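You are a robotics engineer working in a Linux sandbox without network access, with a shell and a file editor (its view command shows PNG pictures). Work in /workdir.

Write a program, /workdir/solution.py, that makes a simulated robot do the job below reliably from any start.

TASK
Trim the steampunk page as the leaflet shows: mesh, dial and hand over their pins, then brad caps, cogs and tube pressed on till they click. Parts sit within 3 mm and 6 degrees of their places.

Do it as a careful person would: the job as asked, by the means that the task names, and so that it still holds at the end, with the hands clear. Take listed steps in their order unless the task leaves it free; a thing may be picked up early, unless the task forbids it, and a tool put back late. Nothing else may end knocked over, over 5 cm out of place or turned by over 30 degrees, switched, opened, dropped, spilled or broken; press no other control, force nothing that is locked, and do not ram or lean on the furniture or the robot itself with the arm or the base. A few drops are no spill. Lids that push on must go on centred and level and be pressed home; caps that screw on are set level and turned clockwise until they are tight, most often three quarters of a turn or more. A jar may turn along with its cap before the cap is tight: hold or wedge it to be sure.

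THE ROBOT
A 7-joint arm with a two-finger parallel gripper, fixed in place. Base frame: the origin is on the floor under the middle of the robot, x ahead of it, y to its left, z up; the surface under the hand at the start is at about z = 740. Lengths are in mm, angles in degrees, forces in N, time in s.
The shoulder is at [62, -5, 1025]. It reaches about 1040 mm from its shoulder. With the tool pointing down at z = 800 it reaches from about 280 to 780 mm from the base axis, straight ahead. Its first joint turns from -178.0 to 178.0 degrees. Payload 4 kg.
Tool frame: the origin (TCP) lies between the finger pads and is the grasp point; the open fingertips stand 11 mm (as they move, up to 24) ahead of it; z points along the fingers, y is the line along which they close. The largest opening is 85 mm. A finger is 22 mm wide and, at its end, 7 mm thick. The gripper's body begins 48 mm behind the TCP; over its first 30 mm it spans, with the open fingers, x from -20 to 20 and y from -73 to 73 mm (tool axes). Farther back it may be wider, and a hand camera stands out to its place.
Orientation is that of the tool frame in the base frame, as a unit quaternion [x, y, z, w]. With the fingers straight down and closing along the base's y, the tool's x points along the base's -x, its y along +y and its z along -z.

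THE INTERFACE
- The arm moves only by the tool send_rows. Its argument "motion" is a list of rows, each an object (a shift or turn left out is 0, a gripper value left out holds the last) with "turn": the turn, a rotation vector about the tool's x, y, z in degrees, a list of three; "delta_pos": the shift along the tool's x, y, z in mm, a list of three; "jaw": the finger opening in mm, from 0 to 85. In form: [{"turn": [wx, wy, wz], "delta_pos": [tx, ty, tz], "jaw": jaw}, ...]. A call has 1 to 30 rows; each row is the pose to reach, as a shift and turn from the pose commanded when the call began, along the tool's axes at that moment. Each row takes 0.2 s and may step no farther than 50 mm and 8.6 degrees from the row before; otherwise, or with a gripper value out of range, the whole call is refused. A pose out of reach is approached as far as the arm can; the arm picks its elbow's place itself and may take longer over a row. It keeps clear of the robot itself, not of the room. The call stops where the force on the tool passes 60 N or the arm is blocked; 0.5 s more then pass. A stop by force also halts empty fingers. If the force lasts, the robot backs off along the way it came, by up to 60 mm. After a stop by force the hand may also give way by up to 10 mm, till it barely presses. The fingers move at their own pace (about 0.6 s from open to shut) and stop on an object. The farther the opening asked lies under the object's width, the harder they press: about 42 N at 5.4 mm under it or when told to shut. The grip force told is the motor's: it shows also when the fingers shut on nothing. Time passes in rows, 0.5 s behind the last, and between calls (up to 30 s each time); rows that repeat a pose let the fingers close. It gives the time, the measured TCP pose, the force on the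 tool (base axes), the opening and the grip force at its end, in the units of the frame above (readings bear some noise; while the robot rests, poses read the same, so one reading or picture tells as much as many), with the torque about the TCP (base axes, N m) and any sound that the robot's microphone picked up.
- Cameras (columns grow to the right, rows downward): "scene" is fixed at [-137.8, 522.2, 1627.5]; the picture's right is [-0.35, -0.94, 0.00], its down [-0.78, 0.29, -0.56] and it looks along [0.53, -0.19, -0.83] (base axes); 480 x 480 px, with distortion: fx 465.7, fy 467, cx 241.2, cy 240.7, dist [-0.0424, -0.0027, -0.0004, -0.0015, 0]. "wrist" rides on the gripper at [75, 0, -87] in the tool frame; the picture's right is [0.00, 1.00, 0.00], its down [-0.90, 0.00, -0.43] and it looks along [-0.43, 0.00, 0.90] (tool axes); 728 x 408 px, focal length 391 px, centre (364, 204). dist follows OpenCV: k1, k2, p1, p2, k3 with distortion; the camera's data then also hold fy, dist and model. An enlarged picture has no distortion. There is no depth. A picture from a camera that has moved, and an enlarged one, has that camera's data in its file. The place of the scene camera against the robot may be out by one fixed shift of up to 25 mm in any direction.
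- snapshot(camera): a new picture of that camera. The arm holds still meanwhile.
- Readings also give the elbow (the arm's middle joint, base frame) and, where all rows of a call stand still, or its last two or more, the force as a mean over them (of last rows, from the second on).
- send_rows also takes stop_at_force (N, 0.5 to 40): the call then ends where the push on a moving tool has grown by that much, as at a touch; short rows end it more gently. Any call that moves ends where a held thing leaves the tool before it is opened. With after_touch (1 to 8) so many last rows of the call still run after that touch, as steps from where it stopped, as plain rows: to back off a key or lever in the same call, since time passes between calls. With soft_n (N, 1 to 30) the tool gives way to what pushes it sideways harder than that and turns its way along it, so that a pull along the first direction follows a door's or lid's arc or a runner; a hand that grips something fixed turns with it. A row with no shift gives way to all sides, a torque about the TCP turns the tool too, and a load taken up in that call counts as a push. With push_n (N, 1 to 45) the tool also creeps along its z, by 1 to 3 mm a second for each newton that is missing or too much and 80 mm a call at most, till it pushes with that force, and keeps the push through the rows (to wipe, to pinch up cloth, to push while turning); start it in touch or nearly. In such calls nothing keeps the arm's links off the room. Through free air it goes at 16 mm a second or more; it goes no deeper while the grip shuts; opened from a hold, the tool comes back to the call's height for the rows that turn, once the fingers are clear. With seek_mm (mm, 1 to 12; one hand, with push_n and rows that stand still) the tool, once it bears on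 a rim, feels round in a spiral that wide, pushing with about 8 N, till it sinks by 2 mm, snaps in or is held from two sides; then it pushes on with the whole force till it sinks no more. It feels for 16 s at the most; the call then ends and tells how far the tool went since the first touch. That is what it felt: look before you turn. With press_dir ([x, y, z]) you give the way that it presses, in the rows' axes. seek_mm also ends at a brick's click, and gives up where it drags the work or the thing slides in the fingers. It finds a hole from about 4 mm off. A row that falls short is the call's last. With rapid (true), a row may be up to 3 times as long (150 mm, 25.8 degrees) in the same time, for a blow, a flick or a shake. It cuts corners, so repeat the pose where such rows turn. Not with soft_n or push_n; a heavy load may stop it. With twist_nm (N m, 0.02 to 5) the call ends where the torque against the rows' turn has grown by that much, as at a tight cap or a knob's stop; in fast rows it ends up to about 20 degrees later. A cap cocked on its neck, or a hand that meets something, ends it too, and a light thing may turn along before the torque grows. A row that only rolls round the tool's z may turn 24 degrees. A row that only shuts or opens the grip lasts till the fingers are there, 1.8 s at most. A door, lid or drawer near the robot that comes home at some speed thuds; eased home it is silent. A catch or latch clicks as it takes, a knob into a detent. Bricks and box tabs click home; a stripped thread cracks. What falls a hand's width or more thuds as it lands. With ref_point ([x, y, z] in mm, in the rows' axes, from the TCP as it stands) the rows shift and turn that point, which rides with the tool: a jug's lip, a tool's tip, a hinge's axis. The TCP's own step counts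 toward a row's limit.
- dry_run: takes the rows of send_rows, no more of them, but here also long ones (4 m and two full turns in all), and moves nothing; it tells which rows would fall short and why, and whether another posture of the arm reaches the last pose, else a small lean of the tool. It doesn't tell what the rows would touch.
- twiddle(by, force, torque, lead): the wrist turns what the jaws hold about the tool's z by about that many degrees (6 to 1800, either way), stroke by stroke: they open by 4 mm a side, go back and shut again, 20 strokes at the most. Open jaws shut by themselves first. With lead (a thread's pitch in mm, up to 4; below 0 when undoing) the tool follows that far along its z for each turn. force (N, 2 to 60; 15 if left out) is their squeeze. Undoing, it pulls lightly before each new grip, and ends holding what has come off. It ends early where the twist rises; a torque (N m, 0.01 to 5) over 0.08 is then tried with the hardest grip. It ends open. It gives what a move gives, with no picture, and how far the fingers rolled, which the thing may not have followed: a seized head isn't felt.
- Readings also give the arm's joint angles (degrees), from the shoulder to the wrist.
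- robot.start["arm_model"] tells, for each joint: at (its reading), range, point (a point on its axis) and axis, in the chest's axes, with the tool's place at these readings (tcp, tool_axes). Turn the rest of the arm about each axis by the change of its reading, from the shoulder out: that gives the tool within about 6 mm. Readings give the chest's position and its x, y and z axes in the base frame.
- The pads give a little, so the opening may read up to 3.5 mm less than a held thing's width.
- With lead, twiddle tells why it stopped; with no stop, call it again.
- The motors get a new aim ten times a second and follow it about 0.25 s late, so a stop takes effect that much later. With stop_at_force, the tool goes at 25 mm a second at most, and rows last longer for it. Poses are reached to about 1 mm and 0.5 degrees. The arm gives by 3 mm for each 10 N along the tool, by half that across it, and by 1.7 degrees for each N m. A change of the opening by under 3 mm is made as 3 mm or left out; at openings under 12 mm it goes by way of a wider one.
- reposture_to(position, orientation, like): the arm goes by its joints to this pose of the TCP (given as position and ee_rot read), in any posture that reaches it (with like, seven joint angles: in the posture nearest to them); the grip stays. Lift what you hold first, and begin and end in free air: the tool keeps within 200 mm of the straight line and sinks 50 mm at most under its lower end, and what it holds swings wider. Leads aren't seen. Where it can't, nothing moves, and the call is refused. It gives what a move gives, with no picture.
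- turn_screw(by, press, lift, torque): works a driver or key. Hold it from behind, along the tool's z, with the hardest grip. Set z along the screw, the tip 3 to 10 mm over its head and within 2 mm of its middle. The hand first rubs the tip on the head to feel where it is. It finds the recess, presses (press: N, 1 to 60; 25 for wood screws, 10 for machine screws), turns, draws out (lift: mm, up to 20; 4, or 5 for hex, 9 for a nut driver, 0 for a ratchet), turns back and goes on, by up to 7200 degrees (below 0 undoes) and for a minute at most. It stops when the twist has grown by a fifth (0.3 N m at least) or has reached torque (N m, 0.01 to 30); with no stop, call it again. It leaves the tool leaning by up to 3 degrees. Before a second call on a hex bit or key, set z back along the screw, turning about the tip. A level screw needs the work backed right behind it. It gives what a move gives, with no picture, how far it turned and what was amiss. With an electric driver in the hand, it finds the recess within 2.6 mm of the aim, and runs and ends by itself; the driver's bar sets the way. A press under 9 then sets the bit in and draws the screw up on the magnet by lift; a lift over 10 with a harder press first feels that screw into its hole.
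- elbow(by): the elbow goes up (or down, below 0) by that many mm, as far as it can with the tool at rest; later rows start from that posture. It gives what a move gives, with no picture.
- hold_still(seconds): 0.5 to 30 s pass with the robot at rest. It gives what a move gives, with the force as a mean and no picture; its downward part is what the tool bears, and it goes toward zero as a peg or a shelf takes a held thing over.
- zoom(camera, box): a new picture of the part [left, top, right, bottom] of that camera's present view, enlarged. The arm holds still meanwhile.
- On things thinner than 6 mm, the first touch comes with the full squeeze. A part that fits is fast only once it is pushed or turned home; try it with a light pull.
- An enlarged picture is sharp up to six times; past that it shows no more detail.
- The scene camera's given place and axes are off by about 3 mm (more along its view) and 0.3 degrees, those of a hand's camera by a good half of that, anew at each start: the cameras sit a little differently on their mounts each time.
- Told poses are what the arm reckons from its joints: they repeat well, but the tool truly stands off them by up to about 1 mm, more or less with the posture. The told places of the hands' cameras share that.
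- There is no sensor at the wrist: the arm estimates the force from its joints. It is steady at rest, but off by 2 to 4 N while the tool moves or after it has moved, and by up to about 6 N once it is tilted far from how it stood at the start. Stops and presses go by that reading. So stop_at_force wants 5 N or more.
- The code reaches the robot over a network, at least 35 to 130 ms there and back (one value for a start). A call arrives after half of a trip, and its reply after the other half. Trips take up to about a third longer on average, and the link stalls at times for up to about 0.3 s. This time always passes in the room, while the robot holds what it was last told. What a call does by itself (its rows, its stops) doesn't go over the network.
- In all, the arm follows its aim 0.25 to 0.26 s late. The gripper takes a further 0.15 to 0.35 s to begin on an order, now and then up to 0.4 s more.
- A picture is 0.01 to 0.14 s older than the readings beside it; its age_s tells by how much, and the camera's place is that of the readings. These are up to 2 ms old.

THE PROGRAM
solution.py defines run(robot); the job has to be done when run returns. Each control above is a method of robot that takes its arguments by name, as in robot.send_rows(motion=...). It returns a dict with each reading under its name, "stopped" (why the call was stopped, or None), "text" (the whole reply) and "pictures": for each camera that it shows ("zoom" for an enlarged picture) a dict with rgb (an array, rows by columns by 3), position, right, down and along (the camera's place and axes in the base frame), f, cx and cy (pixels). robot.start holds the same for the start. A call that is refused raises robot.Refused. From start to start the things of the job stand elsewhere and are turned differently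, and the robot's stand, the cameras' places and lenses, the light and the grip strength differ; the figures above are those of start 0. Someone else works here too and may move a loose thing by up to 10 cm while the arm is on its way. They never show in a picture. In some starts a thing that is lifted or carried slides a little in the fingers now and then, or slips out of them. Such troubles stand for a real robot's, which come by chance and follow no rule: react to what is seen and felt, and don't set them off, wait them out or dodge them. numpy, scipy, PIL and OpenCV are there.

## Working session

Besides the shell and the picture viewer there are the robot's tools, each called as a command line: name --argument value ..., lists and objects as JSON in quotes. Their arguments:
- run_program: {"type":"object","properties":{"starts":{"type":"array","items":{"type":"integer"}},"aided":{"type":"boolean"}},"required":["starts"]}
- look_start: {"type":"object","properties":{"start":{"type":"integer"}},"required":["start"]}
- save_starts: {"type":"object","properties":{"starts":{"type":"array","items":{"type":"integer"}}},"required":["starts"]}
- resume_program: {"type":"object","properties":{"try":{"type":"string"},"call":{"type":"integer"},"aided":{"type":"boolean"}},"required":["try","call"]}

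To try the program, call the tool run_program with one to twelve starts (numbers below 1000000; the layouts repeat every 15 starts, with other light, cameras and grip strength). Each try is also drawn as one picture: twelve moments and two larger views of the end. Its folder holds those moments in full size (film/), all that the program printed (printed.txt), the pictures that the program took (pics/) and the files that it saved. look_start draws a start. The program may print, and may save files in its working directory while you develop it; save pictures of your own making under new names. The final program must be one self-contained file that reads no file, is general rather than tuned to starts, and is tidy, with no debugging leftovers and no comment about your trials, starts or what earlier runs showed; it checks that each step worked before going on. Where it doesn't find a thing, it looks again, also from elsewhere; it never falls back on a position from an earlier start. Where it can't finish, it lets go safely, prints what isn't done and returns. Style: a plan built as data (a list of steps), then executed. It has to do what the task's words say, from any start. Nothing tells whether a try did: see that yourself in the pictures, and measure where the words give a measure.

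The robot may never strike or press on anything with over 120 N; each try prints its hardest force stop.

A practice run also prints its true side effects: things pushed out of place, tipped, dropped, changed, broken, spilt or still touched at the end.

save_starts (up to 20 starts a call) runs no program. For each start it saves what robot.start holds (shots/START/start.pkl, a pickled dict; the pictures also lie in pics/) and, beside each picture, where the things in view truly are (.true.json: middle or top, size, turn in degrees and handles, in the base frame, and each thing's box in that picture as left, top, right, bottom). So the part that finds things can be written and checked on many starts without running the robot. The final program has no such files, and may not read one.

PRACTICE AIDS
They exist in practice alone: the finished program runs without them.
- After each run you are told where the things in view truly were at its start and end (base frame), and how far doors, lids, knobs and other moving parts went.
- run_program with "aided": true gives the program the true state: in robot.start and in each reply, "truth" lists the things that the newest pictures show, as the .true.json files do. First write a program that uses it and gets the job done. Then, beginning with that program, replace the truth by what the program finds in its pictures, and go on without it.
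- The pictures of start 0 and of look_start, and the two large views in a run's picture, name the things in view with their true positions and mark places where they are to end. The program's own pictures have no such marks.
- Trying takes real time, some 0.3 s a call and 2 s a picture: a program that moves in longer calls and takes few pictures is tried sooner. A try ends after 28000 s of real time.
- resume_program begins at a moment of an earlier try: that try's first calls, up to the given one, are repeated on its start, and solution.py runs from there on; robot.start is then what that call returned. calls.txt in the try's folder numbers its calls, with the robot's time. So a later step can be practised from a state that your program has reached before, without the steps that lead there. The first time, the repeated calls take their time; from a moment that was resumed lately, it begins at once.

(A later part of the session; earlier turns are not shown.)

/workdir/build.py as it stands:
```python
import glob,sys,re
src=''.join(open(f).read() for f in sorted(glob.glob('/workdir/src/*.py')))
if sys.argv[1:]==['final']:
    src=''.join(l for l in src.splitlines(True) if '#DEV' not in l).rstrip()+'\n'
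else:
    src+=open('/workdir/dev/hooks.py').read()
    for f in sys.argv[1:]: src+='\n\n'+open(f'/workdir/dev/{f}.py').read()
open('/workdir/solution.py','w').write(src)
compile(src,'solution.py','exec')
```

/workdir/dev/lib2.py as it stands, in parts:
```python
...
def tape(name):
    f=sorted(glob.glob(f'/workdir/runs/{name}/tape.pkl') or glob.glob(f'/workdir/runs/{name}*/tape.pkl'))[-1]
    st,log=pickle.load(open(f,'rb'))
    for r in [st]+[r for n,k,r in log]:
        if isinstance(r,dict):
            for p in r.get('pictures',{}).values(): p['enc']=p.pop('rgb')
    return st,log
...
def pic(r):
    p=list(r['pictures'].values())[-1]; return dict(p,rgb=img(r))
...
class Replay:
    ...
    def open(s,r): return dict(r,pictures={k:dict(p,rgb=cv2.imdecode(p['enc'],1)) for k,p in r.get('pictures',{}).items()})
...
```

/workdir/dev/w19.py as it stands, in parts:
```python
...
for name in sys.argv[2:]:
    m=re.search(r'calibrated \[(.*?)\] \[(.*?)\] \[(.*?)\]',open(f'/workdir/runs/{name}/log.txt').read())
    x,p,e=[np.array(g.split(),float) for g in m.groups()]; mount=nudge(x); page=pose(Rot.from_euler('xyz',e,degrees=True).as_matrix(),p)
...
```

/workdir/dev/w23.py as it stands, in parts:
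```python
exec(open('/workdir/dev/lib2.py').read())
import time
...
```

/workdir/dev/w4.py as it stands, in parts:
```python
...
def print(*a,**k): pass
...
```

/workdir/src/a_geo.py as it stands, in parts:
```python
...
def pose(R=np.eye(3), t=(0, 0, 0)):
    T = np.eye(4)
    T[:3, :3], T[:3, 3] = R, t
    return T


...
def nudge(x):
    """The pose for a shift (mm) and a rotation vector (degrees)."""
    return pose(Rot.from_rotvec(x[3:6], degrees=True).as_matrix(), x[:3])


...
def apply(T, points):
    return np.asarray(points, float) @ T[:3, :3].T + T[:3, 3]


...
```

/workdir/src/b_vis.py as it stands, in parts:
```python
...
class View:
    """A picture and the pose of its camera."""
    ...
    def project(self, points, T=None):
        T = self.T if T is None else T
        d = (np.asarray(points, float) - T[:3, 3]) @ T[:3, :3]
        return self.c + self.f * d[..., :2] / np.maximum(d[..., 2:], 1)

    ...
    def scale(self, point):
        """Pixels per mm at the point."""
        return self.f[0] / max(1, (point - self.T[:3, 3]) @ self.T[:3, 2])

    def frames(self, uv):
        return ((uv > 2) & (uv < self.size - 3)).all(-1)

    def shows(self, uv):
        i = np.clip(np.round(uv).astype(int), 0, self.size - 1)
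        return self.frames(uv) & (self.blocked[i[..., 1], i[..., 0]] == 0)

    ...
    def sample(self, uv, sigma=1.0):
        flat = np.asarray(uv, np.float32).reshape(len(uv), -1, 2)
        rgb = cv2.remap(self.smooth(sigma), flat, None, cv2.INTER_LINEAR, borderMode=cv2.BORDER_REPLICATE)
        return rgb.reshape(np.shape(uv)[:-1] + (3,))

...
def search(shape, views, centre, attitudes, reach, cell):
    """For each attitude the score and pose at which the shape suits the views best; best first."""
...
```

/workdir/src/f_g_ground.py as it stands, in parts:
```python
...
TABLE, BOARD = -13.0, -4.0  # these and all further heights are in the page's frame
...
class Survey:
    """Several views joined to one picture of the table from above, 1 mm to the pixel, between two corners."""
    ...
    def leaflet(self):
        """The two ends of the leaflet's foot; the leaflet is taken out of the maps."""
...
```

run_program --starts '[170,9,3,7,12,14]' --aided true

```text
start 170: the program ran to its end; ended at 1505 s after 800 calls; force stops 0; side effects: none; picture: runs/059_start170/film.png
truly, at the start (base frame, mm): stiffened mesh patch middle [308.0, 647.0, 758.0], turned -45.0 degrees; pocket watch dial middle [607.0, 392.0, 753.0], turned 102.0 degrees; red watch hand middle [612.0, 468.0, 745.0], turned -40.0 degrees; silver brad cap middle [530.0, 210.0, 755.0], turned 95.0 degrees; silver brad cap middle [491.0, 195.0, 755.0], turned 126.0 degrees; silver brad cap middle [433.0, 311.0, 755.0], turned -141.0 degrees; large page cog middle [176.0, 665.0, 756.0], turned -110.0 degrees; middle page cog middle [133.0, 510.0, 753.0], turned 15.0 degrees; small page cog middle [57.0, 613.0, 752.0], turned -172.0 degrees; teal glitter tube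 middle [282.0, 812.0, 747.0], turned 148.0 degrees
truly, at the end (base frame, mm): stiffened mesh patch middle [368.0, 545.0, 754.0], turned -45.0 degrees; pocket watch dial middle [455.0, 505.0, 757.0], turned -45.0 degrees; red watch hand middle [459.0, 497.0, 765.0], turned -17.0 degrees; silver brad cap middle [393.0, 570.0, 761.0], turned -3.0 degrees; silver brad cap middle [451.0, 500.0, 775.0], turned 68.0 degrees; silver brad cap middle [343.0, 519.0, 761.0], turned 163.0 degrees; large page cog middle [364.0, 399.0, 762.0], turned 75.0 degrees; middle page cog middle [364.0, 447.0, 762.0], turned -45.0 degrees; small page cog middle [398.0, 441.0, 762.0], turned -45.0 degrees; teal glitter tube middle [284.0, 455.0, 764.0], turned -45.0 degrees; mesh-printed board page middle [379.0, 484.0, 763.0], turned -45.0 degrees; page project board middle [378.0, 484.0, 748.0], turned -45.0 degrees; page leaflet middle [639.0, 683.0, 873.0], turned -28.0 degrees

start 9: the program ran to its end; ended at 1408 s after 731 calls; force stops 0; side effects: none; picture: runs/059_start9/film.png
truly, at the start (base frame, mm): stiffened mesh patch middle [237.0, 647.0, 758.0], turned -45.0 degrees; pocket watch dial middle [526.0, 441.0, 753.0], turned 152.0 degrees; red watch hand middle [489.0, 376.0, 753.0], turned -43.0 degrees; silver brad cap middle [187.0, 373.0, 746.0], turned 23.0 degrees; silver brad cap middle [480.0, 299.0, 755.0], turned 127.0 degrees; silver brad cap middle [433.0, 319.0, 755.0], turned 180.0 degrees; large page cog middle [37.0, 576.0, 756.0], turned -136.0 degrees; middle page cog middle [11.0, 653.0, 747.0], turned 143.0 degrees; small page cog middle [114.0, 465.0, 754.0], turned 72.0 degrees; teal glitter tube middle [235.0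, 829.0, 747.0], turned 177.0 degrees; mesh-printed board page middle [308.0, 484.0, 763.0], turned -45.0 degrees; page project board middle [308.0, 484.0, 748.0], turned -45.0 degrees
truly, at the end (base frame, mm): stiffened mesh patch middle [297.0, 545.0, 754.0], turned -45.0 degrees; pocket watch dial middle [385.0, 505.0, 757.0], turned -45.0 degrees; red watch hand middle [389.0, 499.0, 765.0], turned -13.0 degrees; silver brad cap middle [272.0, 519.0, 761.0], turned 44.0 degrees; silver brad cap middle [380.0, 500.0, 775.0], turned -21.0 degrees; silver brad cap middle [323.0, 570.0, 761.0], turned -65.0 degrees; large page cog middle [294.0, 400.0, 762.0], turned -165.0 degrees; middle page cog middle [294.0, 447.0, 762.0], turned -45.0 degrees; small page cog middle [328.0, 441.0, 762.0], turned -5.0 degrees; teal glitter tube middle [213.0, 455.0, 764.0], turned -45.0 degrees; mesh-printed board page middle [308.0, 485.0, 763.0], turned -45.0 degrees; page project board middle [308.0, 484.0, 748.0], turned -45.0 degrees; page leaflet middle [433.0, 798.0, 873.0], turned -46.0 degrees

start 3: the program ran to its end; ended at 1561 s after 827 calls; force stops 0; side effects: none; picture: runs/059_start3/film.png
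truly, at the start (base frame, mm): stiffened mesh patch middle [308.0, 576.0, 758.0], turned -45.0 degrees; pocket watch dial middle [605.0, 403.0, 751.0], turned 47.0 degrees; red watch hand middle [572.0, 297.0, 753.0], turned 21.0 degrees; silver brad cap middle [460.0, 197.0, 755.0], turned -73.0 degrees; silver brad cap middle [409.0, 247.0, 755.0], turned 106.0 degrees; silver brad cap middle [423.0, 185.0, 755.0], turned 57.0 degrees; large page cog middle [244.0, 517.0, 756.0], turned -36.0 degrees; middle page cog middle [130.0, 468.0, 756.0], turned -135.0 degrees; small page cog middle [84.0, 569.0, 753.0], turned -5.0 degrees; teal glitter tube middle [306.0, 731.0, 751.0], turned -126.0 degrees; mesh-printed board page middle [378.0, 414.0, 763.0], turned -45.0 degrees; page project board middle [378.0, 414.0, 748.0], turned -45.0 degrees
truly, at the end (base frame, mm): stiffened mesh patch middle [369.0, 474.0, 754.0], turned -45.0 degrees; pocket watch dial middle [456.0, 435.0, 757.0], turned -45.0 degrees; red watch hand middle [459.0, 427.0, 765.0], turned -17.0 degrees; silver brad cap middle [342.0, 448.0, 761.0], turned 148.0 degrees; silver brad cap middle [450.0, 429.0, 775.0], turned 33.0 degrees; silver brad cap middle [393.0, 499.0, 761.0], turned -136.0 degrees; large page cog middle [364.0, 329.0, 762.0], turned -165.0 degrees; middle page cog middle [364.0, 376.0, 762.0], turned -45.0 degrees; small page cog middle [398.0, 370.0, 762.0], turned -84.0 degrees; teal glitter tube middle [283.0, 384.0, 764.0], turned 135.0 degrees; mesh-printed board page middle [378.0, 414.0, 763.0], turned -45.0 degrees; page project board middle [378.0, 414.0, 748.0], turned -45.0 degrees; page leaflet middle [605.0, 636.0, 873.0], turned -49.0 degrees

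start 7: the program ran to its end; ended at 1291 s after 716 calls; force stops 0; side effects: none; picture: runs/059_start7/film.png
truly, at the start (base frame, mm): stiffened mesh patch middle [237.0, 576.0, 758.0], turned -45.0 degrees; pocket watch dial middle [612.0, 268.0, 751.0], turned -128.0 degrees; red watch hand middle [570.0, 355.0, 753.0], turned 101.0 degrees; silver brad cap middle [387.0, 164.0, 755.0], turned -107.0 degrees; silver brad cap middle [403.0, 212.0, 755.0], turned 11.0 degrees; silver brad cap middle [354.0, 273.0, 755.0], turned 137.0 degrees; large page cog middle [60.0, 448.0, 755.0], turned 162.0 degrees; middle page cog middle [31.0, 563.0, 756.0], turned 9.0 degrees; small page cog middle [143.0, 601.0, 756.0], turned -9.0 degrees; teal glitter tube middle [138.0, 705.0, 747.0], turned -126.0 degrees; mesh-printed board page middle [308.0, 414.0, 763.0], turned -45.0 degrees; page project board middle [308.0, 414.0, 748.0], turned -45.0 degrees; page leaflet middle [497.0, 673.0, 873.0], turned -51.0 degrees
truly, at the end (base frame, mm): stiffened mesh patch middle [297.0, 474.0, 754.0], turned -45.0 degrees; pocket watch dial middle [385.0, 434.0, 757.0], turned -45.0 degrees; red watch hand middle [389.0, 428.0, 765.0], turned -15.0 degrees; silver brad cap middle [323.0, 500.0, 761.0], turned -85.0 degrees; silver brad cap middle [272.0, 449.0, 761.0], turned -12.0 degrees; silver brad cap middle [380.0, 430.0, 775.0], turned 48.0 degrees; large page cog middle [294.0, 329.0, 762.0], turned 135.0 degrees; middle page cog middle [294.0, 377.0, 762.0], turned -45.0 degrees; small page cog middle [328.0, 371.0, 762.0], turned -45.0 degrees; teal glitter tube middle [213.0, 384.0, 764.0], turned 135.0 degrees; mesh-printed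 board page middle [308.0, 414.0, 763.0], turned -45.0 degrees; page project board middle [308.0, 414.0, 748.0], turned -45.0 degrees; page leaflet middle [497.0, 673.0, 873.0], turned -51.0 degrees

start 12: the program ran to its end; ended at 1338 s after 730 calls; force stops 0; side effects: none; picture: runs/059_start12/film.png
truly, at the start (base frame, mm): stiffened mesh patch middle [272.0, 541.0, 758.0], turned -45.0 degrees; pocket watch dial middle [644.0, 283.0, 753.0], turned 113.0 degrees; red watch hand middle [435.0, 508.0, 749.0], turned 24.0 degrees; silver brad cap middle [384.0, 237.0, 755.0], turned -25.0 degrees; silver brad cap middle [344.0, 201.0, 755.0], turned 133.0 degrees; silver brad cap middle [446.0, 100.0, 755.0], turned -31.0 degrees; large page cog middle [111.0, 378.0, 752.0], turned -46.0 degrees; middle page cog middle [146.0, 563.0, 756.0], turned 122.0 degrees; small page cog middle [91.0, 459.0, 756.0], turned 34.0 degrees; teal glitter tube middle [179.0, 676.0, 752.0], turned -27.0 degrees; mesh-printed board page middle [343.0, 378.0, 763.0], turned -45.0 degrees; page project board middle [343.0, 378.0, 748.0], turned -45.0 degrees
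truly, at the end (base frame, mm): stiffened mesh patch middle [333.0, 439.0, 754.0], turned -45.0 degrees; pocket watch dial middle [421.0, 399.0, 757.0], turned -45.0 degrees; red watch hand middle [424.0, 392.0, 765.0], turned -14.0 degrees; silver brad cap middle [307.0, 413.0, 761.0], turned 30.0 degrees; silver brad cap middle [415.0, 394.0, 775.0], turned 0.0 degrees; silver brad cap middle [358.0, 464.0, 761.0], turned -139.0 degrees; large page cog middle [329.0, 294.0, 762.0], turned -105.0 degrees; middle page cog middle [329.0, 341.0, 762.0], turned -45.0 degrees; small page cog middle [363.0, 335.0, 762.0], turned -44.0 degrees; teal glitter tube middle [249.0, 349.0, 764.0], turned -45.0 degrees; mesh-printed board page middle [343.0, 379.0, 763.0], turned -45.0 degrees; page project board middle [343.0, 378.0, 748.0], turned -45.0 degrees; page leaflet middle [641.0, 545.0, 873.0], turned -44.0 degrees

start 14: the program ran to its end; ended at 2124 s after 1190 calls; force stops 0; side effects: none; picture: runs/059_start14/film.png
truly, at the start (base frame, mm): stiffened mesh patch middle [272.0, 612.0, 758.0], turned -45.0 degrees; pocket watch dial middle [551.0, 396.0, 753.0], turned -50.0 degrees; red watch hand middle [521.0, 454.0, 753.0], turned -36.0 degrees; silver brad cap middle [376.0, 221.0, 755.0], turned 126.0 degrees; silver brad cap middle [354.0, 250.0, 755.0], turned 58.0 degrees; silver brad cap middle [284.0, 279.0, 746.0], turned 98.0 degrees; large page cog middle [168.0, 462.0, 756.0], turned 40.0 degrees; middle page cog middle [18.0, 544.0, 752.0], turned -131.0 degrees; small page cog middle [83.0, 654.0, 747.0], turned 41.0 degrees; teal glitter tube middle [184.0, 759.0, 752.0], turned 160.0 degrees
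truly, at the end (base frame, mm): stiffened mesh patch middle [333.0, 509.0, 754.0], turned -45.0 degrees; pocket watch dial middle [421.0, 470.0, 757.0], turned -46.0 degrees; red watch hand middle [536.0, 523.0, 744.0], turned 47.0 degrees; silver brad cap middle [376.0, 221.0, 755.0], turned 126.0 degrees; silver brad cap middle [354.0, 250.0, 755.0], turned 58.0 degrees; silver brad cap middle [284.0, 279.0, 746.0], turned 98.0 degrees; large page cog middle [168.0, 462.0, 756.0], turned 40.0 degrees; middle page cog middle [18.0, 544.0, 752.0], turned -131.0 degrees; small page cog middle [83.0, 654.0, 747.0], turned 41.0 degrees; teal glitter tube middle [185.0, 761.0, 752.0], turned 160.0 degrees; mesh-printed board page middle [343.0, 449.0, 763.0], turned -45.0 degrees; page project board middle [343.0, 449.0, 748.0], turned -45.0 degrees; page leaflet middle [499.0, 752.0, 873.0], turned -62.0 degrees
```

```bash
cd /workdir; grep -v "^      !" runs/059_start14/log.txt | cut -c1-200 | sed -n 1,400p | awk '/== attach hand/{f=1} f' | head -150
```

```text
== attach hand 334.9 69
 close hand 0.10 [ 92.7 190. 13.9] tilt 44
 close hand -0.07 [ 86.1 180.8 1.3] tilt 90
 seen large cog 0.57 [-133. -113. 3.]
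 seen middle cog 0.38 [-296. -163. -6.]
 seen tube 0.60 [-333. 110. -6.]
 seen small cog 0.61 [-330. -39. -6.]
 seen hand 0.59 [ 76. 174. 25.]
 seen cap 0.69 [ 148. -133. 2.]
 seen cap 0.59 [ 77. -161. -7.]
 seen cap 0.59 [ 184. -137. 2.]
 close hand 0.14 [ 74.3 164.8 32.8] tilt 110
 close hand -0.02 [ 80.3 182. 6.5] tilt 96
 seen large cog 0.58 [-133. -113. 3.]
 seen middle cog 0.38 [-296. -163. -6.]
 seen tube 0.59 [-333. 111. -6.]
 seen small cog 0.62 [-330. -37. -6.]
 seen hand 0.60 [ 85. 189. -9.]
 seen cap 0.68 [ 148. -133. 2.]
 seen cap 0.59 [ 184. -137. 2.]
 seen cap 0.57 [ 77. -161. -7.]
 close hand 0.18 [ 85. 188.8 -10. ] tilt 179
 elbow [ 58. 36. 42. 70. -15. 63. -67.] [196.0, 206.9, 1364.8] [-0.3 0.1 -0.1 0.1 0. 0. ] [ 46. 32. 18. 70. 2. 62. -79.] [222.0, 158.9, 1379.0]
 elbow [ 4. 53. -77. 75. 33. 80. 62.] [390.9, 16.1, 1284.0] [ 0.9 -0.3 0.4 0. 0. 0.2] [ 29. 33. -15. 76. -12. 74. 97.] [261.2, 105.1, 1378.9]
 seen large cog 0.64 [-132. -113. 3.]
 seen middle cog 0.45 [-297. -163. -6.]
 seen tube 0.61 [-334. 111. -6.]
 seen small cog 0.58 [-328. -39. -6.]
 seen hand 0.47 [103. 158. 58.]
 seen cap 0.64 [ 149. -132. 2.]
 seen cap 0.61 [ 80. -162. -7.]
 seen cap 0.57 [ 185. -137. 2.]
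 close hand -0.13 [105.7 146.8 54.6] tilt 87
 seen large cog 0.57 [-134. -113. 3.]
 seen middle cog 0.40 [-296. -163. -6.]
 seen tube 0.61 [-333. 109. -6.]
 seen small cog 0.62 [-330. -38. -6.]
 seen hand 0.47 [66. 53. 12.]
 seen cap 0.68 [ 148. -133. 2.]
 seen cap 0.59 [ 184. -137. 2.]
 seen cap 0.56 [ 78. -160. -7.]
 close hand -0.09 [68.1 64.9 4.1] tilt 76
 seen large cog 0.60 [-133. -113. 3.]
 seen middle cog 0.39 [-296. -164. -6.]
 seen tube 0.61 [-333. 109. -6.]
 seen small cog 0.60 [-330. -38. -6.]
 seen hand 0.47 [ 69. 162. 50.]
 seen cap 0.66 [ 148. -133. 2.]
 seen cap 0.59 [ 184. -137. 2.]
 seen cap 0.57 [ 77. -161. -7.]
 close hand 0.22 [ 67.5 161.1 61.7] tilt 75
 close hand -0.18 [ 64.4 153. 40.2] tilt 77
TROUBLE it was not found
 elbow [ 48. 34. 36. 65. -11. 82. -62.] [224.0, 175.7, 1369.9] [ 0.2 -0.1 0.2 0. -0.1 0.1] [ 46. 34. 31. 65. -7. 81. -64.] [228.8, 164.0, 1373.1]
 seen large cog 0.64 [-133. -114. 3.]
 seen middle cog 0.44 [-297. -163. -6.]
 seen tube 0.61 [-334. 111. -6.]
 seen small cog 0.58 [-328. -39. -6.]
 seen hand 0.32 [ 84. 191. -9.]
 seen cap 0.65 [ 149. -132. 2.]
 seen cap 0.60 [ 80. -162. -7.]
 seen cap 0.58 [ 185. -137. 2.]
 close hand 0.11 [ 84.8 188.7 -10.5] tilt 173
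 elbow [ 50. 35. 40. 65. -14. 82. -60.] [222.9, 185.1, 1366.1] [ 0.3 -0.4 1.1 0.1 -0.2 -0.1] [ 36. 32. 11. 64. 4. 81. -72.] [245.9, 126.0, 1380.0]
 elbow [ 14. 40. -46. 75. 7. 73. 82.] [318.9, 54.9, 1352.1] [ 0.1 0.1 1.3 -0. 0.1 -0. ] [ 28. 33. -18. 76. -11. 73. 96.] [266.0, 101.0, 1377.1]
 seen large cog 0.65 [-133. -114. 3.]
 seen middle cog 0.45 [-297. -163. -6.]
 seen tube 0.62 [-334. 111. -6.]
 seen small cog 0.60 [-328. -39. -6.]
 seen cap 0.64 [ 150. -132. 2.]
 seen cap 0.60 [ 79. -162. -7.]
 seen cap 0.59 [ 185. -139. 2.]
 hunch hand 0.29 [ 91. 177. 16.]
 close hand 0.09 [ 92.6 189.7 13.9] tilt 42
 elbow [ 51. 35. 42. 65. -14. 82. -60.] [221.0, 188.0, 1366.0] [0. 0.4 1. 0. 0. 0.1] [ 34. 32. 7. 64. 6. 81. -73.] [249.0, 119.9, 1381.0]
 elbow [ 12. 41. -50. 75. 11. 73. 79.] [327.0, 47.1, 1347.1] [ 0. 0.3 0.4 -0.1 0.1 -0. ] [ 31. 33. -12. 76. -14. 74. 98.] [256.0, 112.1, 1380.1]
 seen large cog 0.64 [-133. -114. 3.]
 seen middle cog 0.44 [-297. -163. -6.]
 seen tube 0.61 [-334. 111. -6.]
 seen small cog 0.59 [-328. -39. -6.]
 seen cap 0.65 [ 149. -133. 2.]
 seen cap 0.61 [ 185. -138. 2.]
 seen cap 0.60 [ 79. -161. -7.]
 hunch hand 0.17 [101. 163. 50.]
 close hand -0.25 [100.1 148.3 48.2] tilt 84
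 seen large cog 0.58 [-133. -113. 3.]
 seen middle cog 0.39 [-296. -164. -6.]
 seen tube 0.61 [-333. 109. -6.]
 seen small cog 0.61 [-330. -38. -6.]
 seen hand 0.43 [13. 53. 12.]
 seen cap 0.69 [ 148. -133. 2.]
 seen cap 0.59 [ 184. -137. 2.]
 seen cap 0.54 [ 79. -162. -7.]
 close hand -0.05 [20.3 57.1 12.1] tilt 0
 seen large cog 0.57 [-133. -113. 3.]
 seen middle cog 0.41 [-296. -163. -6.]
 seen tube 0.61 [-333. 109. -6.]
 seen small cog 0.60 [-330. -38. -6.]
 seen cap 0.65 [ 149. -134. 2.]
 seen cap 0.60 [ 185. -138. 2.]
 seen cap 0.58 [ 77. -161. -7.]
 hunch hand 0.29 [ 75. 172. 29.]
 close hand 0.17 [ 81.4 162.4 27.8] tilt 109
 close hand -0.09 [ 75.3 160.8 29.1] tilt 106
 seen large cog 0.58 [-133. -114. 3.]
 seen middle cog 0.41 [-296. -163. -6.]
 seen tube 0.61 [-333. 109. -6.]
 seen small cog 0.62 [-329. -38. -6.]
 seen hand 0.32 [55. 36. 4.]
 seen cap 0.69 [ 148. -133. 2.]
 seen cap 0.58 [ 78. -161. -7.]
 seen cap 0.57 [ 184. -137. 2.]
 close hand -0.02 [54.6 42.7 12.1] tilt 0
TROUBLE it was not found
 seen large cog 0.58 [-133. -113. 3.]
 seen middle cog 0.40 [-296. -163. -6.]
 seen tube 0.60 [-333. 110. -6.]
 seen small cog 0.59 [-330. -38. -6.]
 seen cap 0.68 [ 148. -133. 2.]
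 seen cap 0.58 [ 184. -137. 2.]
 seen cap 0.58 [ 77. -161. -7.]
 hunch hand 0.14 [ 66. 159. 58.]
 close hand 0.20 [ 72.8 161. 70. ] tilt 77
 close hand -0.14 [ 68.1 148.7 -9. ] tilt 0
 seen large cog 0.64 [-133. -113. 3.]
 seen middle cog 0.45 [-297. -163. -6.]
 seen tube 0.61 [-334. 111. -6.]
 seen small cog 0.57 [-328. -39. -6.]
 seen cap 0.62 [ 149. -133. 2.]
 seen cap 0.61 [ 79. -163. -7.]
 seen cap 0.58 [ 185. -138. 2.]
 hunch hand 0.22 [ 99. 166. 41.]
 close hand -0.26 [ 97.1 153.5 29.4] tilt 95
 seen large cog 0.56 [-133. -113. 3.]
 seen middle cog 0.39 [-296. -163. -6.]
 seen tube 0.59 [-333. 110. -6.]
 seen small cog 0.62 [-329. -38. -6.]
 seen cap 0.67 [ 148. -133. 2.]
 seen cap 0.60 [ 184. -138. 2.]
 seen cap 0.55 [ 77. -160. -7.]
 hunch hand -0.00 [ 85. 189. -9.]
 close hand 0.20 [ 84.9 189. -9.6] tilt 179
 elbow [ 61. 37. 49. 70. -20. 64. -64.] [192.0, 222.0, 1357.0] [ 0.1 0.3 0. -0.1 -0.2 -0.1] [ 53. 34. 32. 70. -7. 63. -72.] [208.1, 184.9, 1371.9]
 elbow [ 4. 53. -77. 75. 34. 80. 62.] [391.9, 15.1, 1283.1] [ 0.2 0.2 -0.2 0. 0. 0.1] [ 27. 33. -19. 76. -10. 73. 95.] [266.9, 99.0, 1377.0]
 seen large cog 0.64 [-133. -113. 3.]
 seen middle cog 0.44 [-297. -163. -6.]
 seen tube 0.60 [-334. 111. -6.]
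 seen small cog 0.58 [-328. -39. -6.]
 seen cap 0.63 [ 149. -133. 2.]
 seen cap 0.61 [ 185. -137. 2.]
```

View /workdir/runs/059_start14/film.png

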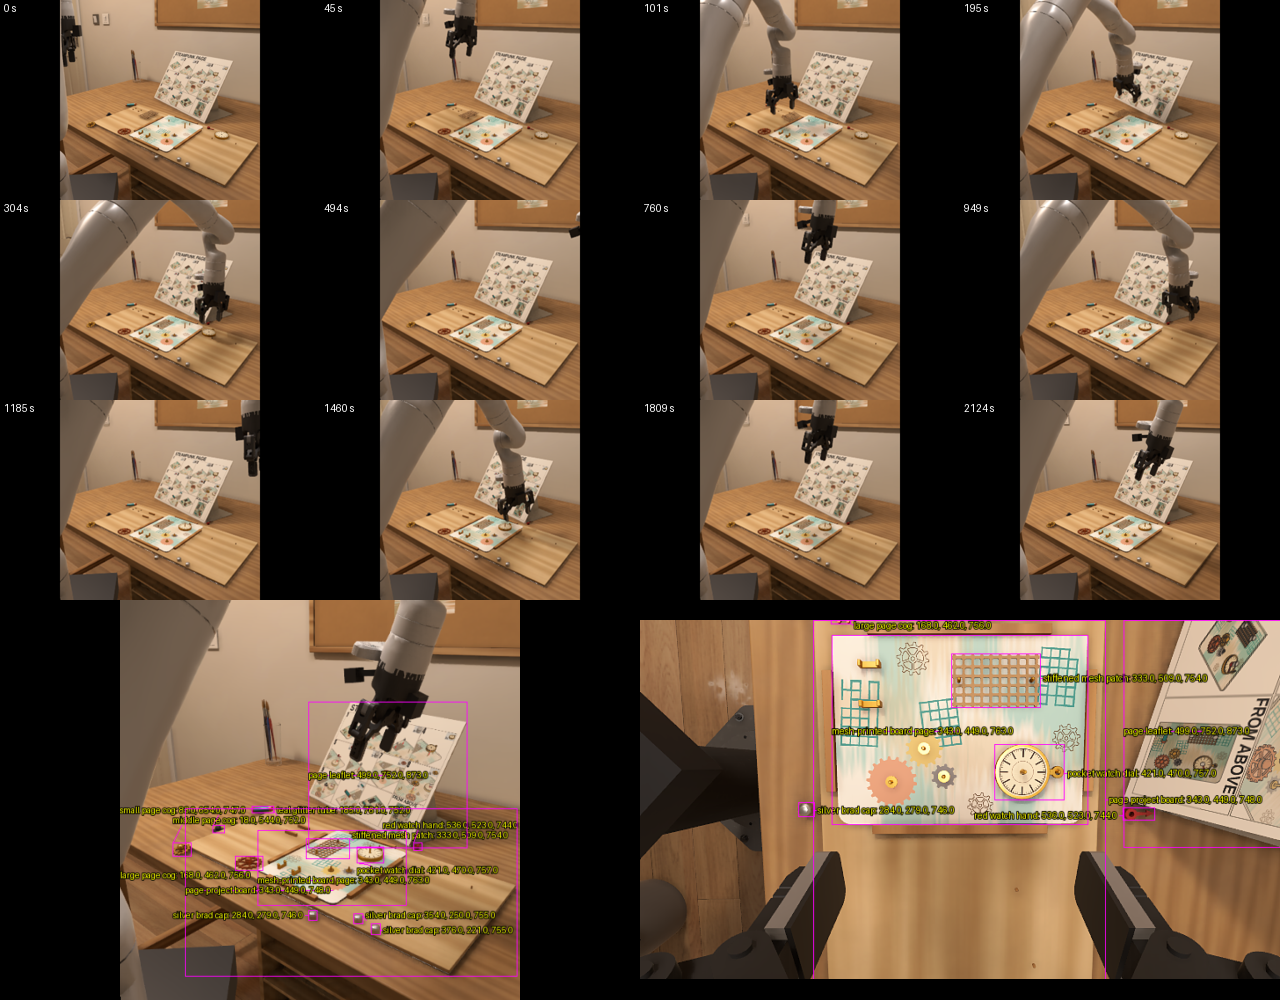

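```bash
cd /workdir; grep -v "^      !" runs/059_start14/log.txt | cut -c1-160 | awk '/== attach hand/{exit} {print}' | grep -n "hand\|DROP\|TROUBLE\|==" ; cat dev/lib2.py; cat dev/hooks.py; ls runs/059_start14 runs/059_start14/pics | head -30
```

```text
4:== attach mesh 35.5 4
11: seen hand 0.64 [123. 129. 0.]
19:DROP row 0 of 4
20:TROUBLE it slipped out of the fingers
27: seen hand 0.64 [122. 129. -0.]
61:== attach dial 243.6 53
66:DROP row 0 of 5
67:TROUBLE it slipped out of the fingers
73: seen hand 0.61 [ 91. 177. 16.]
import glob,sys,os,json,pickle,time
exec(''.join(open(f).read() for f in sorted(glob.glob('/workdir/src/*.py'))))
np.set_printoptions(suppress=True,precision=2,linewidth=190)
_s=open('/workdir/dev/lib.py').read()
exec(_s[_s.index('def loadv'):])
def mkview(d):
    v=View.__new__(View); v.__dict__.update(d); v.blurs={}; return v
def truth(s):
    d=json.load(open(f'/workdir/shots/{s}/pics/000_scene.true.json'))
    return d if isinstance(d,list) else d['things'] if 'things' in d else d[list(d)[0]]
def truepage(L):
    m=[t for t in L if 'patch' in t['name']][0]
    return pose(turn('z', m['yaw']), m['centre']) @ shift(165, -65, 753 - m['centre'][2])
class Fake:
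    class Refused(Exception): pass
    def __init__(s,n):
        s.start=pickle.load(open(f'/workdir/shots/{n}/start.pkl','rb')); s.k=Kinematics(s.start); s.q=s.k.q0.copy(); s.T=s.k.tool.copy(); s.w=85; s.t=0
    def rep(s): return dict(stopped=None,text='',t=s.t,position=s.T[:3,3].copy(),ee_rot=Rot.from_matrix(s.T[:3,:3]).as_quat(),gripper_width=s.w,**{'joint angles':np.degrees(s.q)})
    def send_rows(s,motion,**kw):
        T0=s.T; prev=np.eye(4); assert len(motion)<=30
        for r in motion:
            N=nudge(np.r_[r['delta_pos'],r['turn']]); x=offset(prev,N); prev=N
            assert norm(x[:3])<=50 and norm(x[3:])<=8.6,x
            q=s.k.solve(T0@N,s.q,margin=0,tidy=.3); s.w=r.get('jaw',s.w); s.t+=.2
            if q is None: print('   SHORT'); break
            s.q,s.T=q,T0@N
        return s.rep()
    def reposture_to(s,position,orientation,like):
        s.q=np.radians(like); s.T=pose(Rot.from_quat(orientation).as_matrix(),position); return s.rep()
    def snapshot(s,camera): return dict(pictures=s.start['pictures'])
    def zoom(s,camera,box): return dict(pictures=dict(zoom=s.start['pictures'][camera]))
def dataset():
    out={}
    for f in sorted(glob.glob('/workdir/runs/00[89]_start*/data.pkl')):
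        d=pickle.load(open(f,'rb')); n=int(f.split('start')[1].split('/')[0])
        d['cal']=[mkview(v) for v in d['cal']]; d['survey']=[mkview(v) for v in d['survey']]
        d['close']=[(a,t,[mkview(v) for v in vs]) for a,t,vs in d['close']]
        out[n]=d
    return out
def ortho(v,page,x0,x1,y0,y1,res=1.,z=-4):
    X,Y=np.meshgrid(np.arange(x0,x1,res),np.arange(y1,y0,-res))
    uv=v.project(apply(page,np.stack([X,Y,X*0+z],-1)))
    return v.sample(uv,.5),v.shows(uv)
NAMES={'patch':'mesh','dial':'dial','watch hand':'hand','brad':'cap','large':'large cog','middle':'middle cog','small':'small cog','tube':'tube'}
def kname(n):
    for k,v in NAMES.items():
        if k in n: return v
def nearest_truth(a,t,vs):
    c=[x for x in t if kname(x['name'])==kname(a)]
    if not c: return None
    return min(c,key=lambda x:norm(vs[0].project(np.array(x['centre']))-vs[0].size/2))
def tape(name):
    f=sorted(glob.glob(f'/workdir/runs/{name}/tape.pkl') or glob.glob(f'/workdir/runs/{name}*/tape.pkl'))[-1]
    st,log=pickle.load(open(f,'rb'))
    for r in [st]+[r for n,k,r in log]:
        if isinstance(r,dict):
            for p in r.get('pictures',{}).values(): p['enc']=p.pop('rgb')
    return st,log
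def img(r):
    p=list(r['pictures'].values())[-1]; return cv2.imdecode(p['enc'],1)
def pic(r):
    p=list(r['pictures'].values())[-1]; return dict(p,rgb=img(r))
def extra(r): return [l for l in r['text'].splitlines() if not l.startswith(('t:','position','chest','elbow','joint','ee_rot','wrist_t','contact_f','gripper_w','grasp_f','mean force','picture'))]
class Replay:
    class Refused(Exception): pass
    class End(Exception): pass
    def __init__(s,name,until=10**9):
        st,s.log=tape(name); s.i=0; s.until=until; s.start=s.open(st)
    def open(s,r): return dict(r,pictures={k:dict(p,rgb=cv2.imdecode(p['enc'],1)) for k,p in r.get('pictures',{}).items()})
    def __getattr__(s,name):
        def call(**kw):
            if s.i>=min(s.until,len(s.log)): raise s.End()
            n,k,r=s.log[s.i]; s.i+=1
            assert n==name,(s.i,n,name)
            if isinstance(r,str): raise s.Refused(r)
            return s.open(r)
        return call
class Checked(Replay):
    """Replay that reports where the calls differ from the tape's."""
    def __getattr__(s,name):
        inner=Replay.__getattr__(s,name)
        def call(**kw):
            if s.i<len(s.log) and s.log[s.i][0]==name=='send_rows':
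                a,b=kw['motion'][-1],s.log[s.i][1]['motion'][-1]
                d=max(np.abs(np.subtract(a['delta_pos'],b['delta_pos'])).max(),np.abs(np.subtract(a['turn'],b['turn'])).max())
                if d>0.3: sys.stdout.write('  differs at %d by %.1f\n'%(s.i,d))
            return inner(**kw)
        return call

def saved(d):
    """A Fitter calibrated from the pictures that a final build saved, and a loader of its views."""
    import re
    files={int(os.path.basename(f).split('_')[0]):f for f in sorted(glob.glob(f'/workdir/runs/{d}/pics/*.png'))}
    def load(i): return dict(json.load(open(files[i][:-3]+'json')),rgb=cv2.imread(files[i])[:,:,::-1])
    f=Fitter(Fake(20)); wrists=[i for i in sorted(files) if 'wrist' in files[i] and i>0]
    f.arm.wood[:]=(205,160,108)
    while True:
        s,f.page=locate_page(f.artwork,View(load(wrists.pop(0))))
        if s>0.35: break
    f.look=lambda *a,**k:[View(load(wrists.pop(0)),f.arm.mount,f.arm.wood)]
    f.calibrate()
    view=lambda i:View(load(i),f.arm.mount,f.arm.wood)
    views=[view(i) for i in sorted(files) if 'zoom' in files[i]][:5]
    bare=apply(f.page,[(x,y,BOARD) for x in np.r_[-300:-110:10,120:310:10] for y in range(-140,141,10)])
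    f.arm.wood[:]=np.median(np.vstack([v.sample(v.project(bare))[v.shows(v.project(bare))] for v in views]),0)
    return f,view
def aimed(vs):
    A=[np.eye(3)-np.outer(d,d) for v in vs for d in [unit(v.cast(v.size/2,753)-v.T[:3,3])]]
    return np.linalg.solve(sum(A),sum(M@v.T[:3,3] for M,v in zip(A,vs)))
def samples(kinds=None,pat='*'):
    for p in sorted(glob.glob(f'/workdir/dev/set/{pat}.pkl')):
        for o in pickle.load(open(p,'rb')):
            if kinds is None or o['kind'] in kinds:
                o['views']=[View(dict(q,rgb=cv2.imdecode(q['enc'],1)),o['mount'],o['wood']) for q in o['pics']]
                yield o


import pickle, time, traceback
np.set_printoptions(suppress=True, precision=2, linewidth=200)
class Tape:
    def __init__(s, robot):
        s.robot, s.start, s.Refused, s.log = robot, robot.start, robot.Refused, []
        s.truth = {}
        s.see(robot.start)
    def see(s, r):
        if r.get('truth'): s.last_truth = r['truth']
    def __getattr__(s, name):
        def call(**kw):
            try:
                r = getattr(s.robot, name)(**kw)
            except s.Refused as e:
                s.log.append((name, kw, 'refused: %s' % e)); print('REFUSED', name, e); raise
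            s.log.append((name, kw, r)); s.see(r)
            return r
        return call
    def save(s):
        def pack(r):
            if isinstance(r, dict) and r.get('pictures'):
                r = dict(r, pictures={k: dict(p, rgb=cv2.imencode('.png', p['rgb'])[1]) for k, p in r['pictures'].items()})
            return r
        pickle.dump((pack(s.start), [(n, k, pack(r)) for n, k, r in s.log]), open('tape.pkl', 'wb'))
import builtins
_log = []
import re
def print(*a, end='\n'):
    _log.append(re.sub(r' +', ' ', re.sub(r'np.(float|int)\d\d|array', '', ' '.join(map(str, a)))) + end)
    open('log.txt', 'w').write(''.join(_log))
runs/059_start14:
calls.txt
film
film.png
log.txt
pics
printed.txt
solution.py
tape.pkl

runs/059_start14/pics:
000_scene.json
000_scene.png
000_wrist.json
000_wrist.png
001_scene.json
001_scene.png
004_wrist.json
004_wrist.png
010_wrist.json
010_wrist.png
012_wrist.json
012_wrist.png
015_wrist.json
015_wrist.png
017_wrist.json
017_wrist.png
021_wrist.json
021_wrist.png
024_zoom.json
```

```bash
cd /workdir; cat > dev/w24.py <<'EOF'
exec(open('/workdir/dev/lib2.py').read())
import re
name='059_start14'
m=re.search(r'calibrated \[(.*?)\] \[(.*?)\] \[(.*?)\]',open(f'/workdir/runs/{name}/log.txt').read())
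x,p,e=[np.array(g.split(),float) for g in m.groups()]; mount=nudge(x); page=pose(Rot.from_euler('xyz',e,degrees=True).as_matrix(),p)
st,log=tape(name); zs=[i for i,(n,k,r) in enumerate(log) if n=='zoom' and isinstance(r,dict)]
views=[View(pic(log[i][2]),mount) for i in zs[:5]]
bare=apply(page,[(x,y,BOARD) for x in np.r_[-300:-110:10,120:310:10] for y in range(-140,141,10)])
wood=np.median(np.vstack([v.sample(v.project(bare))[v.shows(v.project(bare))] for v in views]),0)
S=Survey([View(pic(log[i][2]),mount,wood) for i in zs[:5]],page,(-600,-207),(600,330)); print('leaflet',S.leaflet())
H=np.array([536,523,744.]); print(apply(inv(page),H)); out=[]; keep=[]
for i in zs:
    v=View(pic(log[i][2]),mount,wood); uv=v.project(H)
    t=[t for t in log[i][2].get('truth',[]) if 'watch hand' in t['name']]
    if v.frames(uv) and v.scale(H)>4 and t and norm(t[0]['centre']-H)<5:
        keep.append(i); print(i,t[0].get('tilt'),t[0]['centre'],t[0]['yaw'],end=' | ')
        if len(out)<12: out.append(cv2.putText(cv2.getRectSubPix(v.rgb,(400,300),tuple(map(float,uv))),str(i),(5,20),0,.7,(255,255,255),2))
print([t for t in log[zs[2]][2]['truth'] if 'leaflet' in t['name']])
cv2.imwrite('/tmp/w24.png',np.vstack([np.hstack(out[i:i+4]) for i in range(0,12,4)])[:,:,::-1])
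pickle.dump((page,mount,wood,{i:pic(log[i][2]) for i in keep+zs[:5]},keep,zs[:5]),open('/workdir/dev/w24.pkl','wb'))
EOF
OMP_NUM_THREADS=1 python dev/w24.py
```

```text
leaflet [array([-342.18,  287.32]), array([ 76.93, 167.15])]
[ 84.53 188.83  -9.17]
171 180 [536.0, 523.0, 744.0] 47.0 | 173 180 [536.0, 523.0, 744.0] 47.0 | 175 180 [536.0, 523.0, 744.0] 47.0 | 177 180 [536.0, 523.0, 744.0] 47.0 | 192 180 [536.0, 523.0, 744.0] 47.0 | 194 180 [536.0, 523.0, 744.0] 47.0 | 196 180 [536.0, 523.0, 744.0] 47.0 | 198 180 [536.0, 523.0, 744.0] 47.0 | 212 180 [536.0, 523.0, 744.0] 47.0 | 215 180 [536.0, 523.0, 744.0] 47.0 | 306 180 [536.0, 523.0, 744.0] 47.0 | 308 180 [536.0, 523.0, 744.0] 47.0 | 323 180 [536.0, 523.0, 744.0] 47.0 | 326 180 [536.0, 523.0, 744.0] 47.0 | 343 180 [536.0, 523.0, 744.0] 47.0 | 345 180 [536.0, 523.0, 744.0] 47.0 | 418 180 [536.0, 523.0, 744.0] 47.0 | 420 180 [536.0, 523.0, 744.0] 47.0 | 422 180 [536.0, 523.0, 744.0] 47.0 | 424 180 [536.0, 523.0, 744.0] 47.0 | 502 180 [536.0, 523.0, 744.0] 47.0 | 505 180 [536.0, 523.0, 744.0] 47.0 | 612 180 [536.0, 523.0, 744.0] 47.0 | 614 180 [536.0, 523.0, 744.0] 47.0 | 616 180 [536.0, 523.0, 744.0] 47.0 | 619 180 [536.0, 523.0, 744.0] 47.0 | 637 180 [536.0, 523.0, 744.0] 47.0 | 639 180 [536.0, 523.0, 744.0] 47.0 | 757 180 [536.0, 523.0, 744.0] 47.0 | 760 180 [536.0, 523.0, 744.0] 47.0 | 776 180 [536.0, 523.0, 744.0] 47.0 | 778 180 [536.0, 523.0, 744.0] 47.0 | 793 180 [536.0, 523.0, 744.0] 47.0 | 795 180 [536.0, 523.0, 744.0] 47.0 | 797 180 [536.0, 523.0, 744.0] 47.0 | 799 180 [536.0, 523.0, 744.0] 47.0 | 898 180 [536.0, 523.0, 744.0] 47.0 | 900 180 [536.0, 523.0, 744.0] 47.0 | 902 180 [536.0, 523.0, 744.0] 47.0 | 905 180 [536.0, 523.0, 744.0] 47.0 | 923 180 [536.0, 523.0, 744.0] 47.0 | 925 180 [536.0, 523.0, 744.0]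 47.0 | 1040 180 [536.0, 523.0, 744.0] 47.0 | 1042 180 [536.0, 523.0, 744.0] 47.0 | 1044 180 [536.0, 523.0, 744.0] 47.0 | 1046 180 [536.0, 523.0, 744.0] 47.0 | 1060 180 [536.0, 523.0, 744.0] 47.0 | 1063 180 [536.0, 523.0, 744.0] 47.0 | 1079 180 [536.0, 523.0, 744.0] 47.0 | 1081 180 [536.0, 523.0, 744.0] 47.0 | 1083 180 [536.0, 523.0, 744.0] 47.0 | 1085 180 [536.0, 523.0, 744.0] 47.0 | 1140 180 [536.0, 523.0, 744.0] 47.0 | 1142 180 [536.0, 523.0, 744.0] 47.0 | 1144 180 [536.0, 523.0, 744.0] 47.0 | 1146 180 [536.0, 523.0, 744.0] 47.0 | [{'name': 'page leaflet', 'centre': [499.0, 752.0, 873.0], 'size': [420.0, 193.0, 265.0], 'yaw': -62.0, 'tilt': 0, 'foot_top_z': [740.0, 1005.0]}]
```

View /tmp/w24.png

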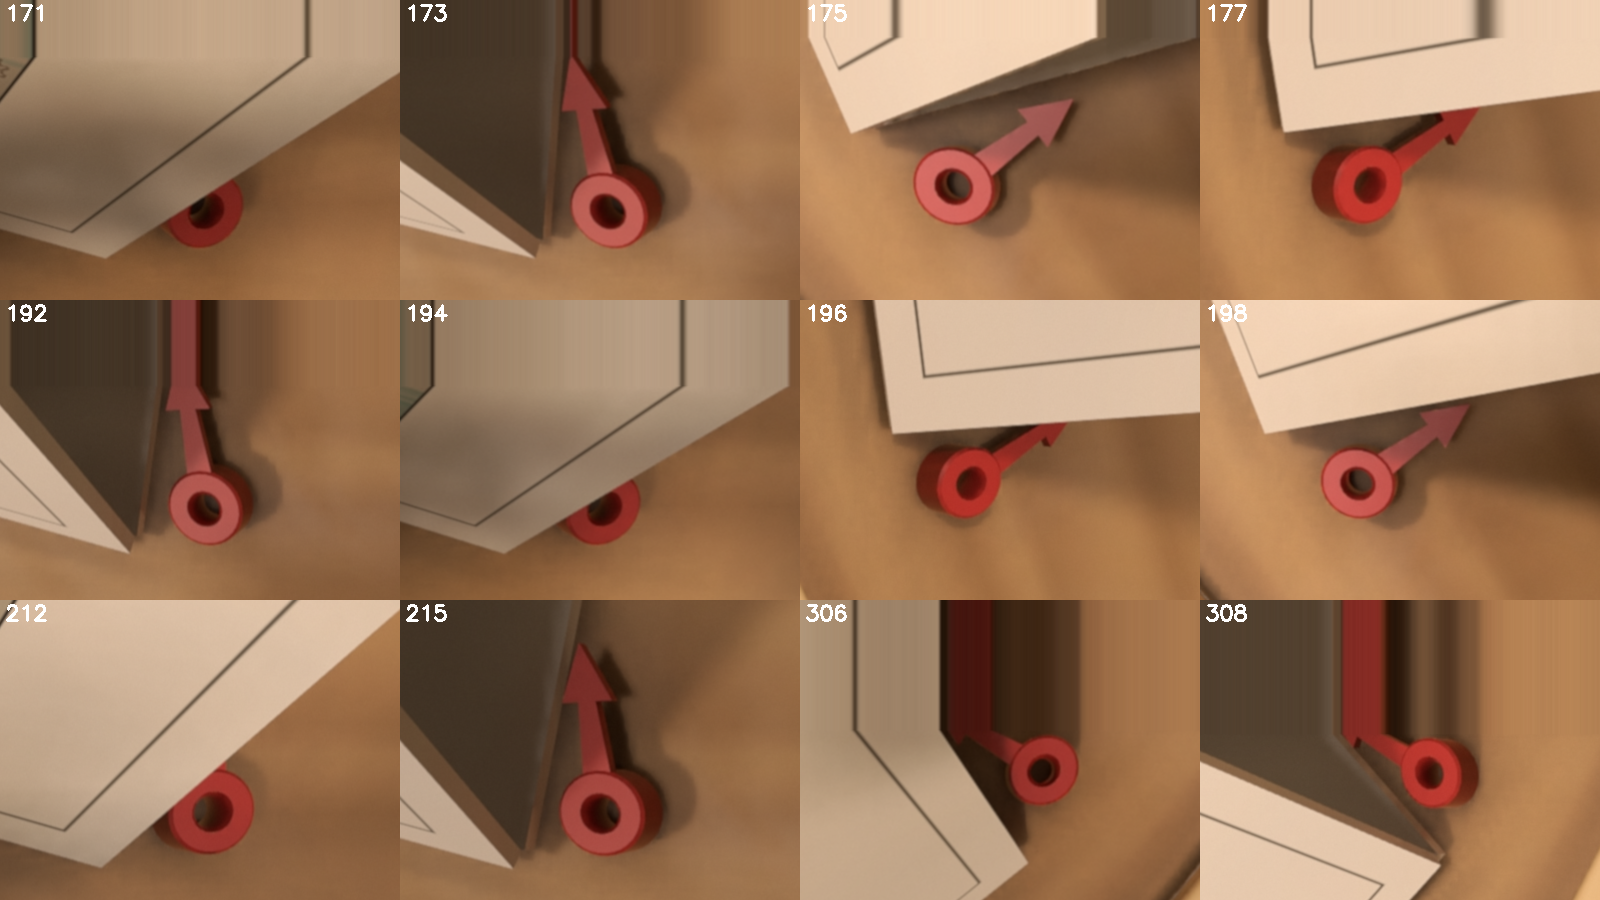

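```bash
cd /workdir; cp -r src src_bak_059; python build.py final; cp solution.py final_v6.py; wc solution.py; awk 'length>130' solution.py | wc -l; grep -n "print\|DEV\|open(\|truth" solution.py; python -m pyflakes solution.py 2>&1 | head; python - <<'EOF'
import ast,re
src=open('/workdir/solution.py').read(); t=ast.parse(src)
names=[n.name for n in ast.walk(t) if isinstance(n,(ast.FunctionDef,ast.ClassDef))]
names+=[x.id for n in t.body if isinstance(n,ast.Assign) for tg in n.targets for x in ast.walk(tg) if isinstance(x,ast.Name)]
print([n for n in names if len(re.findall(r'\b'+n+r'\b',src))<2])
EOF
grep -n "#" solution.py | cut -c1-170
```

```text
 1825 11766 92057 solution.py
0
3:Poses are 4 x 4 matrices in mm. The page's frame has its origin in the middle of its printed face,
1407:                    hunches.append((score - 0.15 * self.on_page(thing), thing))  # its print is easily mistaken
1822:        print('Stopped:', trouble)
1825:    print('Not done: ' + ', '.join(left) if left else 'The page is trimmed.')
python3.13: No module named pyflakes
['run', '__post_init__']
25:# ---------------------------------------------------------------- geometry
136:# ---------------------------------------------------------------- seeing
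232:SIGHT = np.r_[0.4:3:0.4, 3:20:1.0]  # steps along a line of sight
233:COLOUR = 0.3  # the weight of colour beside edges
250:        self.tool, self.gap = None, 0  # a held part shows between the fingers
450:# ---------------------------------------------------------------- the kit
566:    period: float  # the turn about z after which it looks the same; 0 if it is round
567:    lean: float  # how far it can tilt where it rests on an edge
568:    sign: tuple  # what gives it away in a survey: which map, over what radius, how full
570:    twins: list = (np.eye(4),)  # poses in which it looks nearly the same
571:    tumbled: list = ()  # other ways in which it can lie
572:    topples: list = ((20, 0.5),)  # tilts at which it may be let go, and their costs
573:    doubles: list = ()  # kinds that may be mistaken for it, and by how much they then match better
574:    lies: bool = False  # its z axis is level when it rests
575:    squeeze: float = 6.0  # how far under its width the fingers are told to close
576:    thin: bool = False  # the fingertips have to touch what it lies on
644:    tried: tuple = ()  # tool poses from which taking it failed
645:    pushed: tuple = ()  # places from which it has been pushed
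652:# ---------------------------------------------------------------- moving
753:YIELD = 0.4  # mm that the arm gives for each newton
754:SPLAY = 0.00055  # it gives outwards too: by this share for each mm of reach
762:        self.clicks = 0  # snaps heard, less pops
852:# ---------------------------------------------------------------- the table
854:TABLE_TOP = 740.0  # in the base frame
855:TABLE, BOARD = -13.0, -4.0  # these and all further heights are in the page's frame
857:BRINK = -180.0  # nothing is pushed nearer to the table's front edge than this y
1105:# ---------------------------------------------------------------- choosing a grip
1107:STEEPEST = 62  # how far the hand may lean, in degrees
1112:    hold: np.ndarray  # the tool's pose in the part's frame
1226:# ---------------------------------------------------------------- looking about
1407:                    hunches.append((score - 0.15 * self.on_page(thing), thing))  # its print is easily mistaken
1438:                continue  # that is a part which has been fitted
1466:                self.inspect(other)  # it may be the missing part
1473:# ---------------------------------------------------------------- fitting the parts
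1478:    at: tuple  # on the page
1480:    entry: float  # how far over its place the part clears its pins or clips
1482:    play: float = 4  # by how many degrees it may be askew when it has been put on
1492:        ('attach', MESH),  # only looked at, if it still lies right
1499:        ('point', HAND)]  # it turns freely on its pin, so the pressing may have stirred it
1500:SHOVE = 22  # how far a part is pushed at a time
1508:        self.fitted = {}  # the part that has been put on at each place
1779:            lead -= 1.5 * np.sign(askew)  # makes up for the slack between the fingers
```

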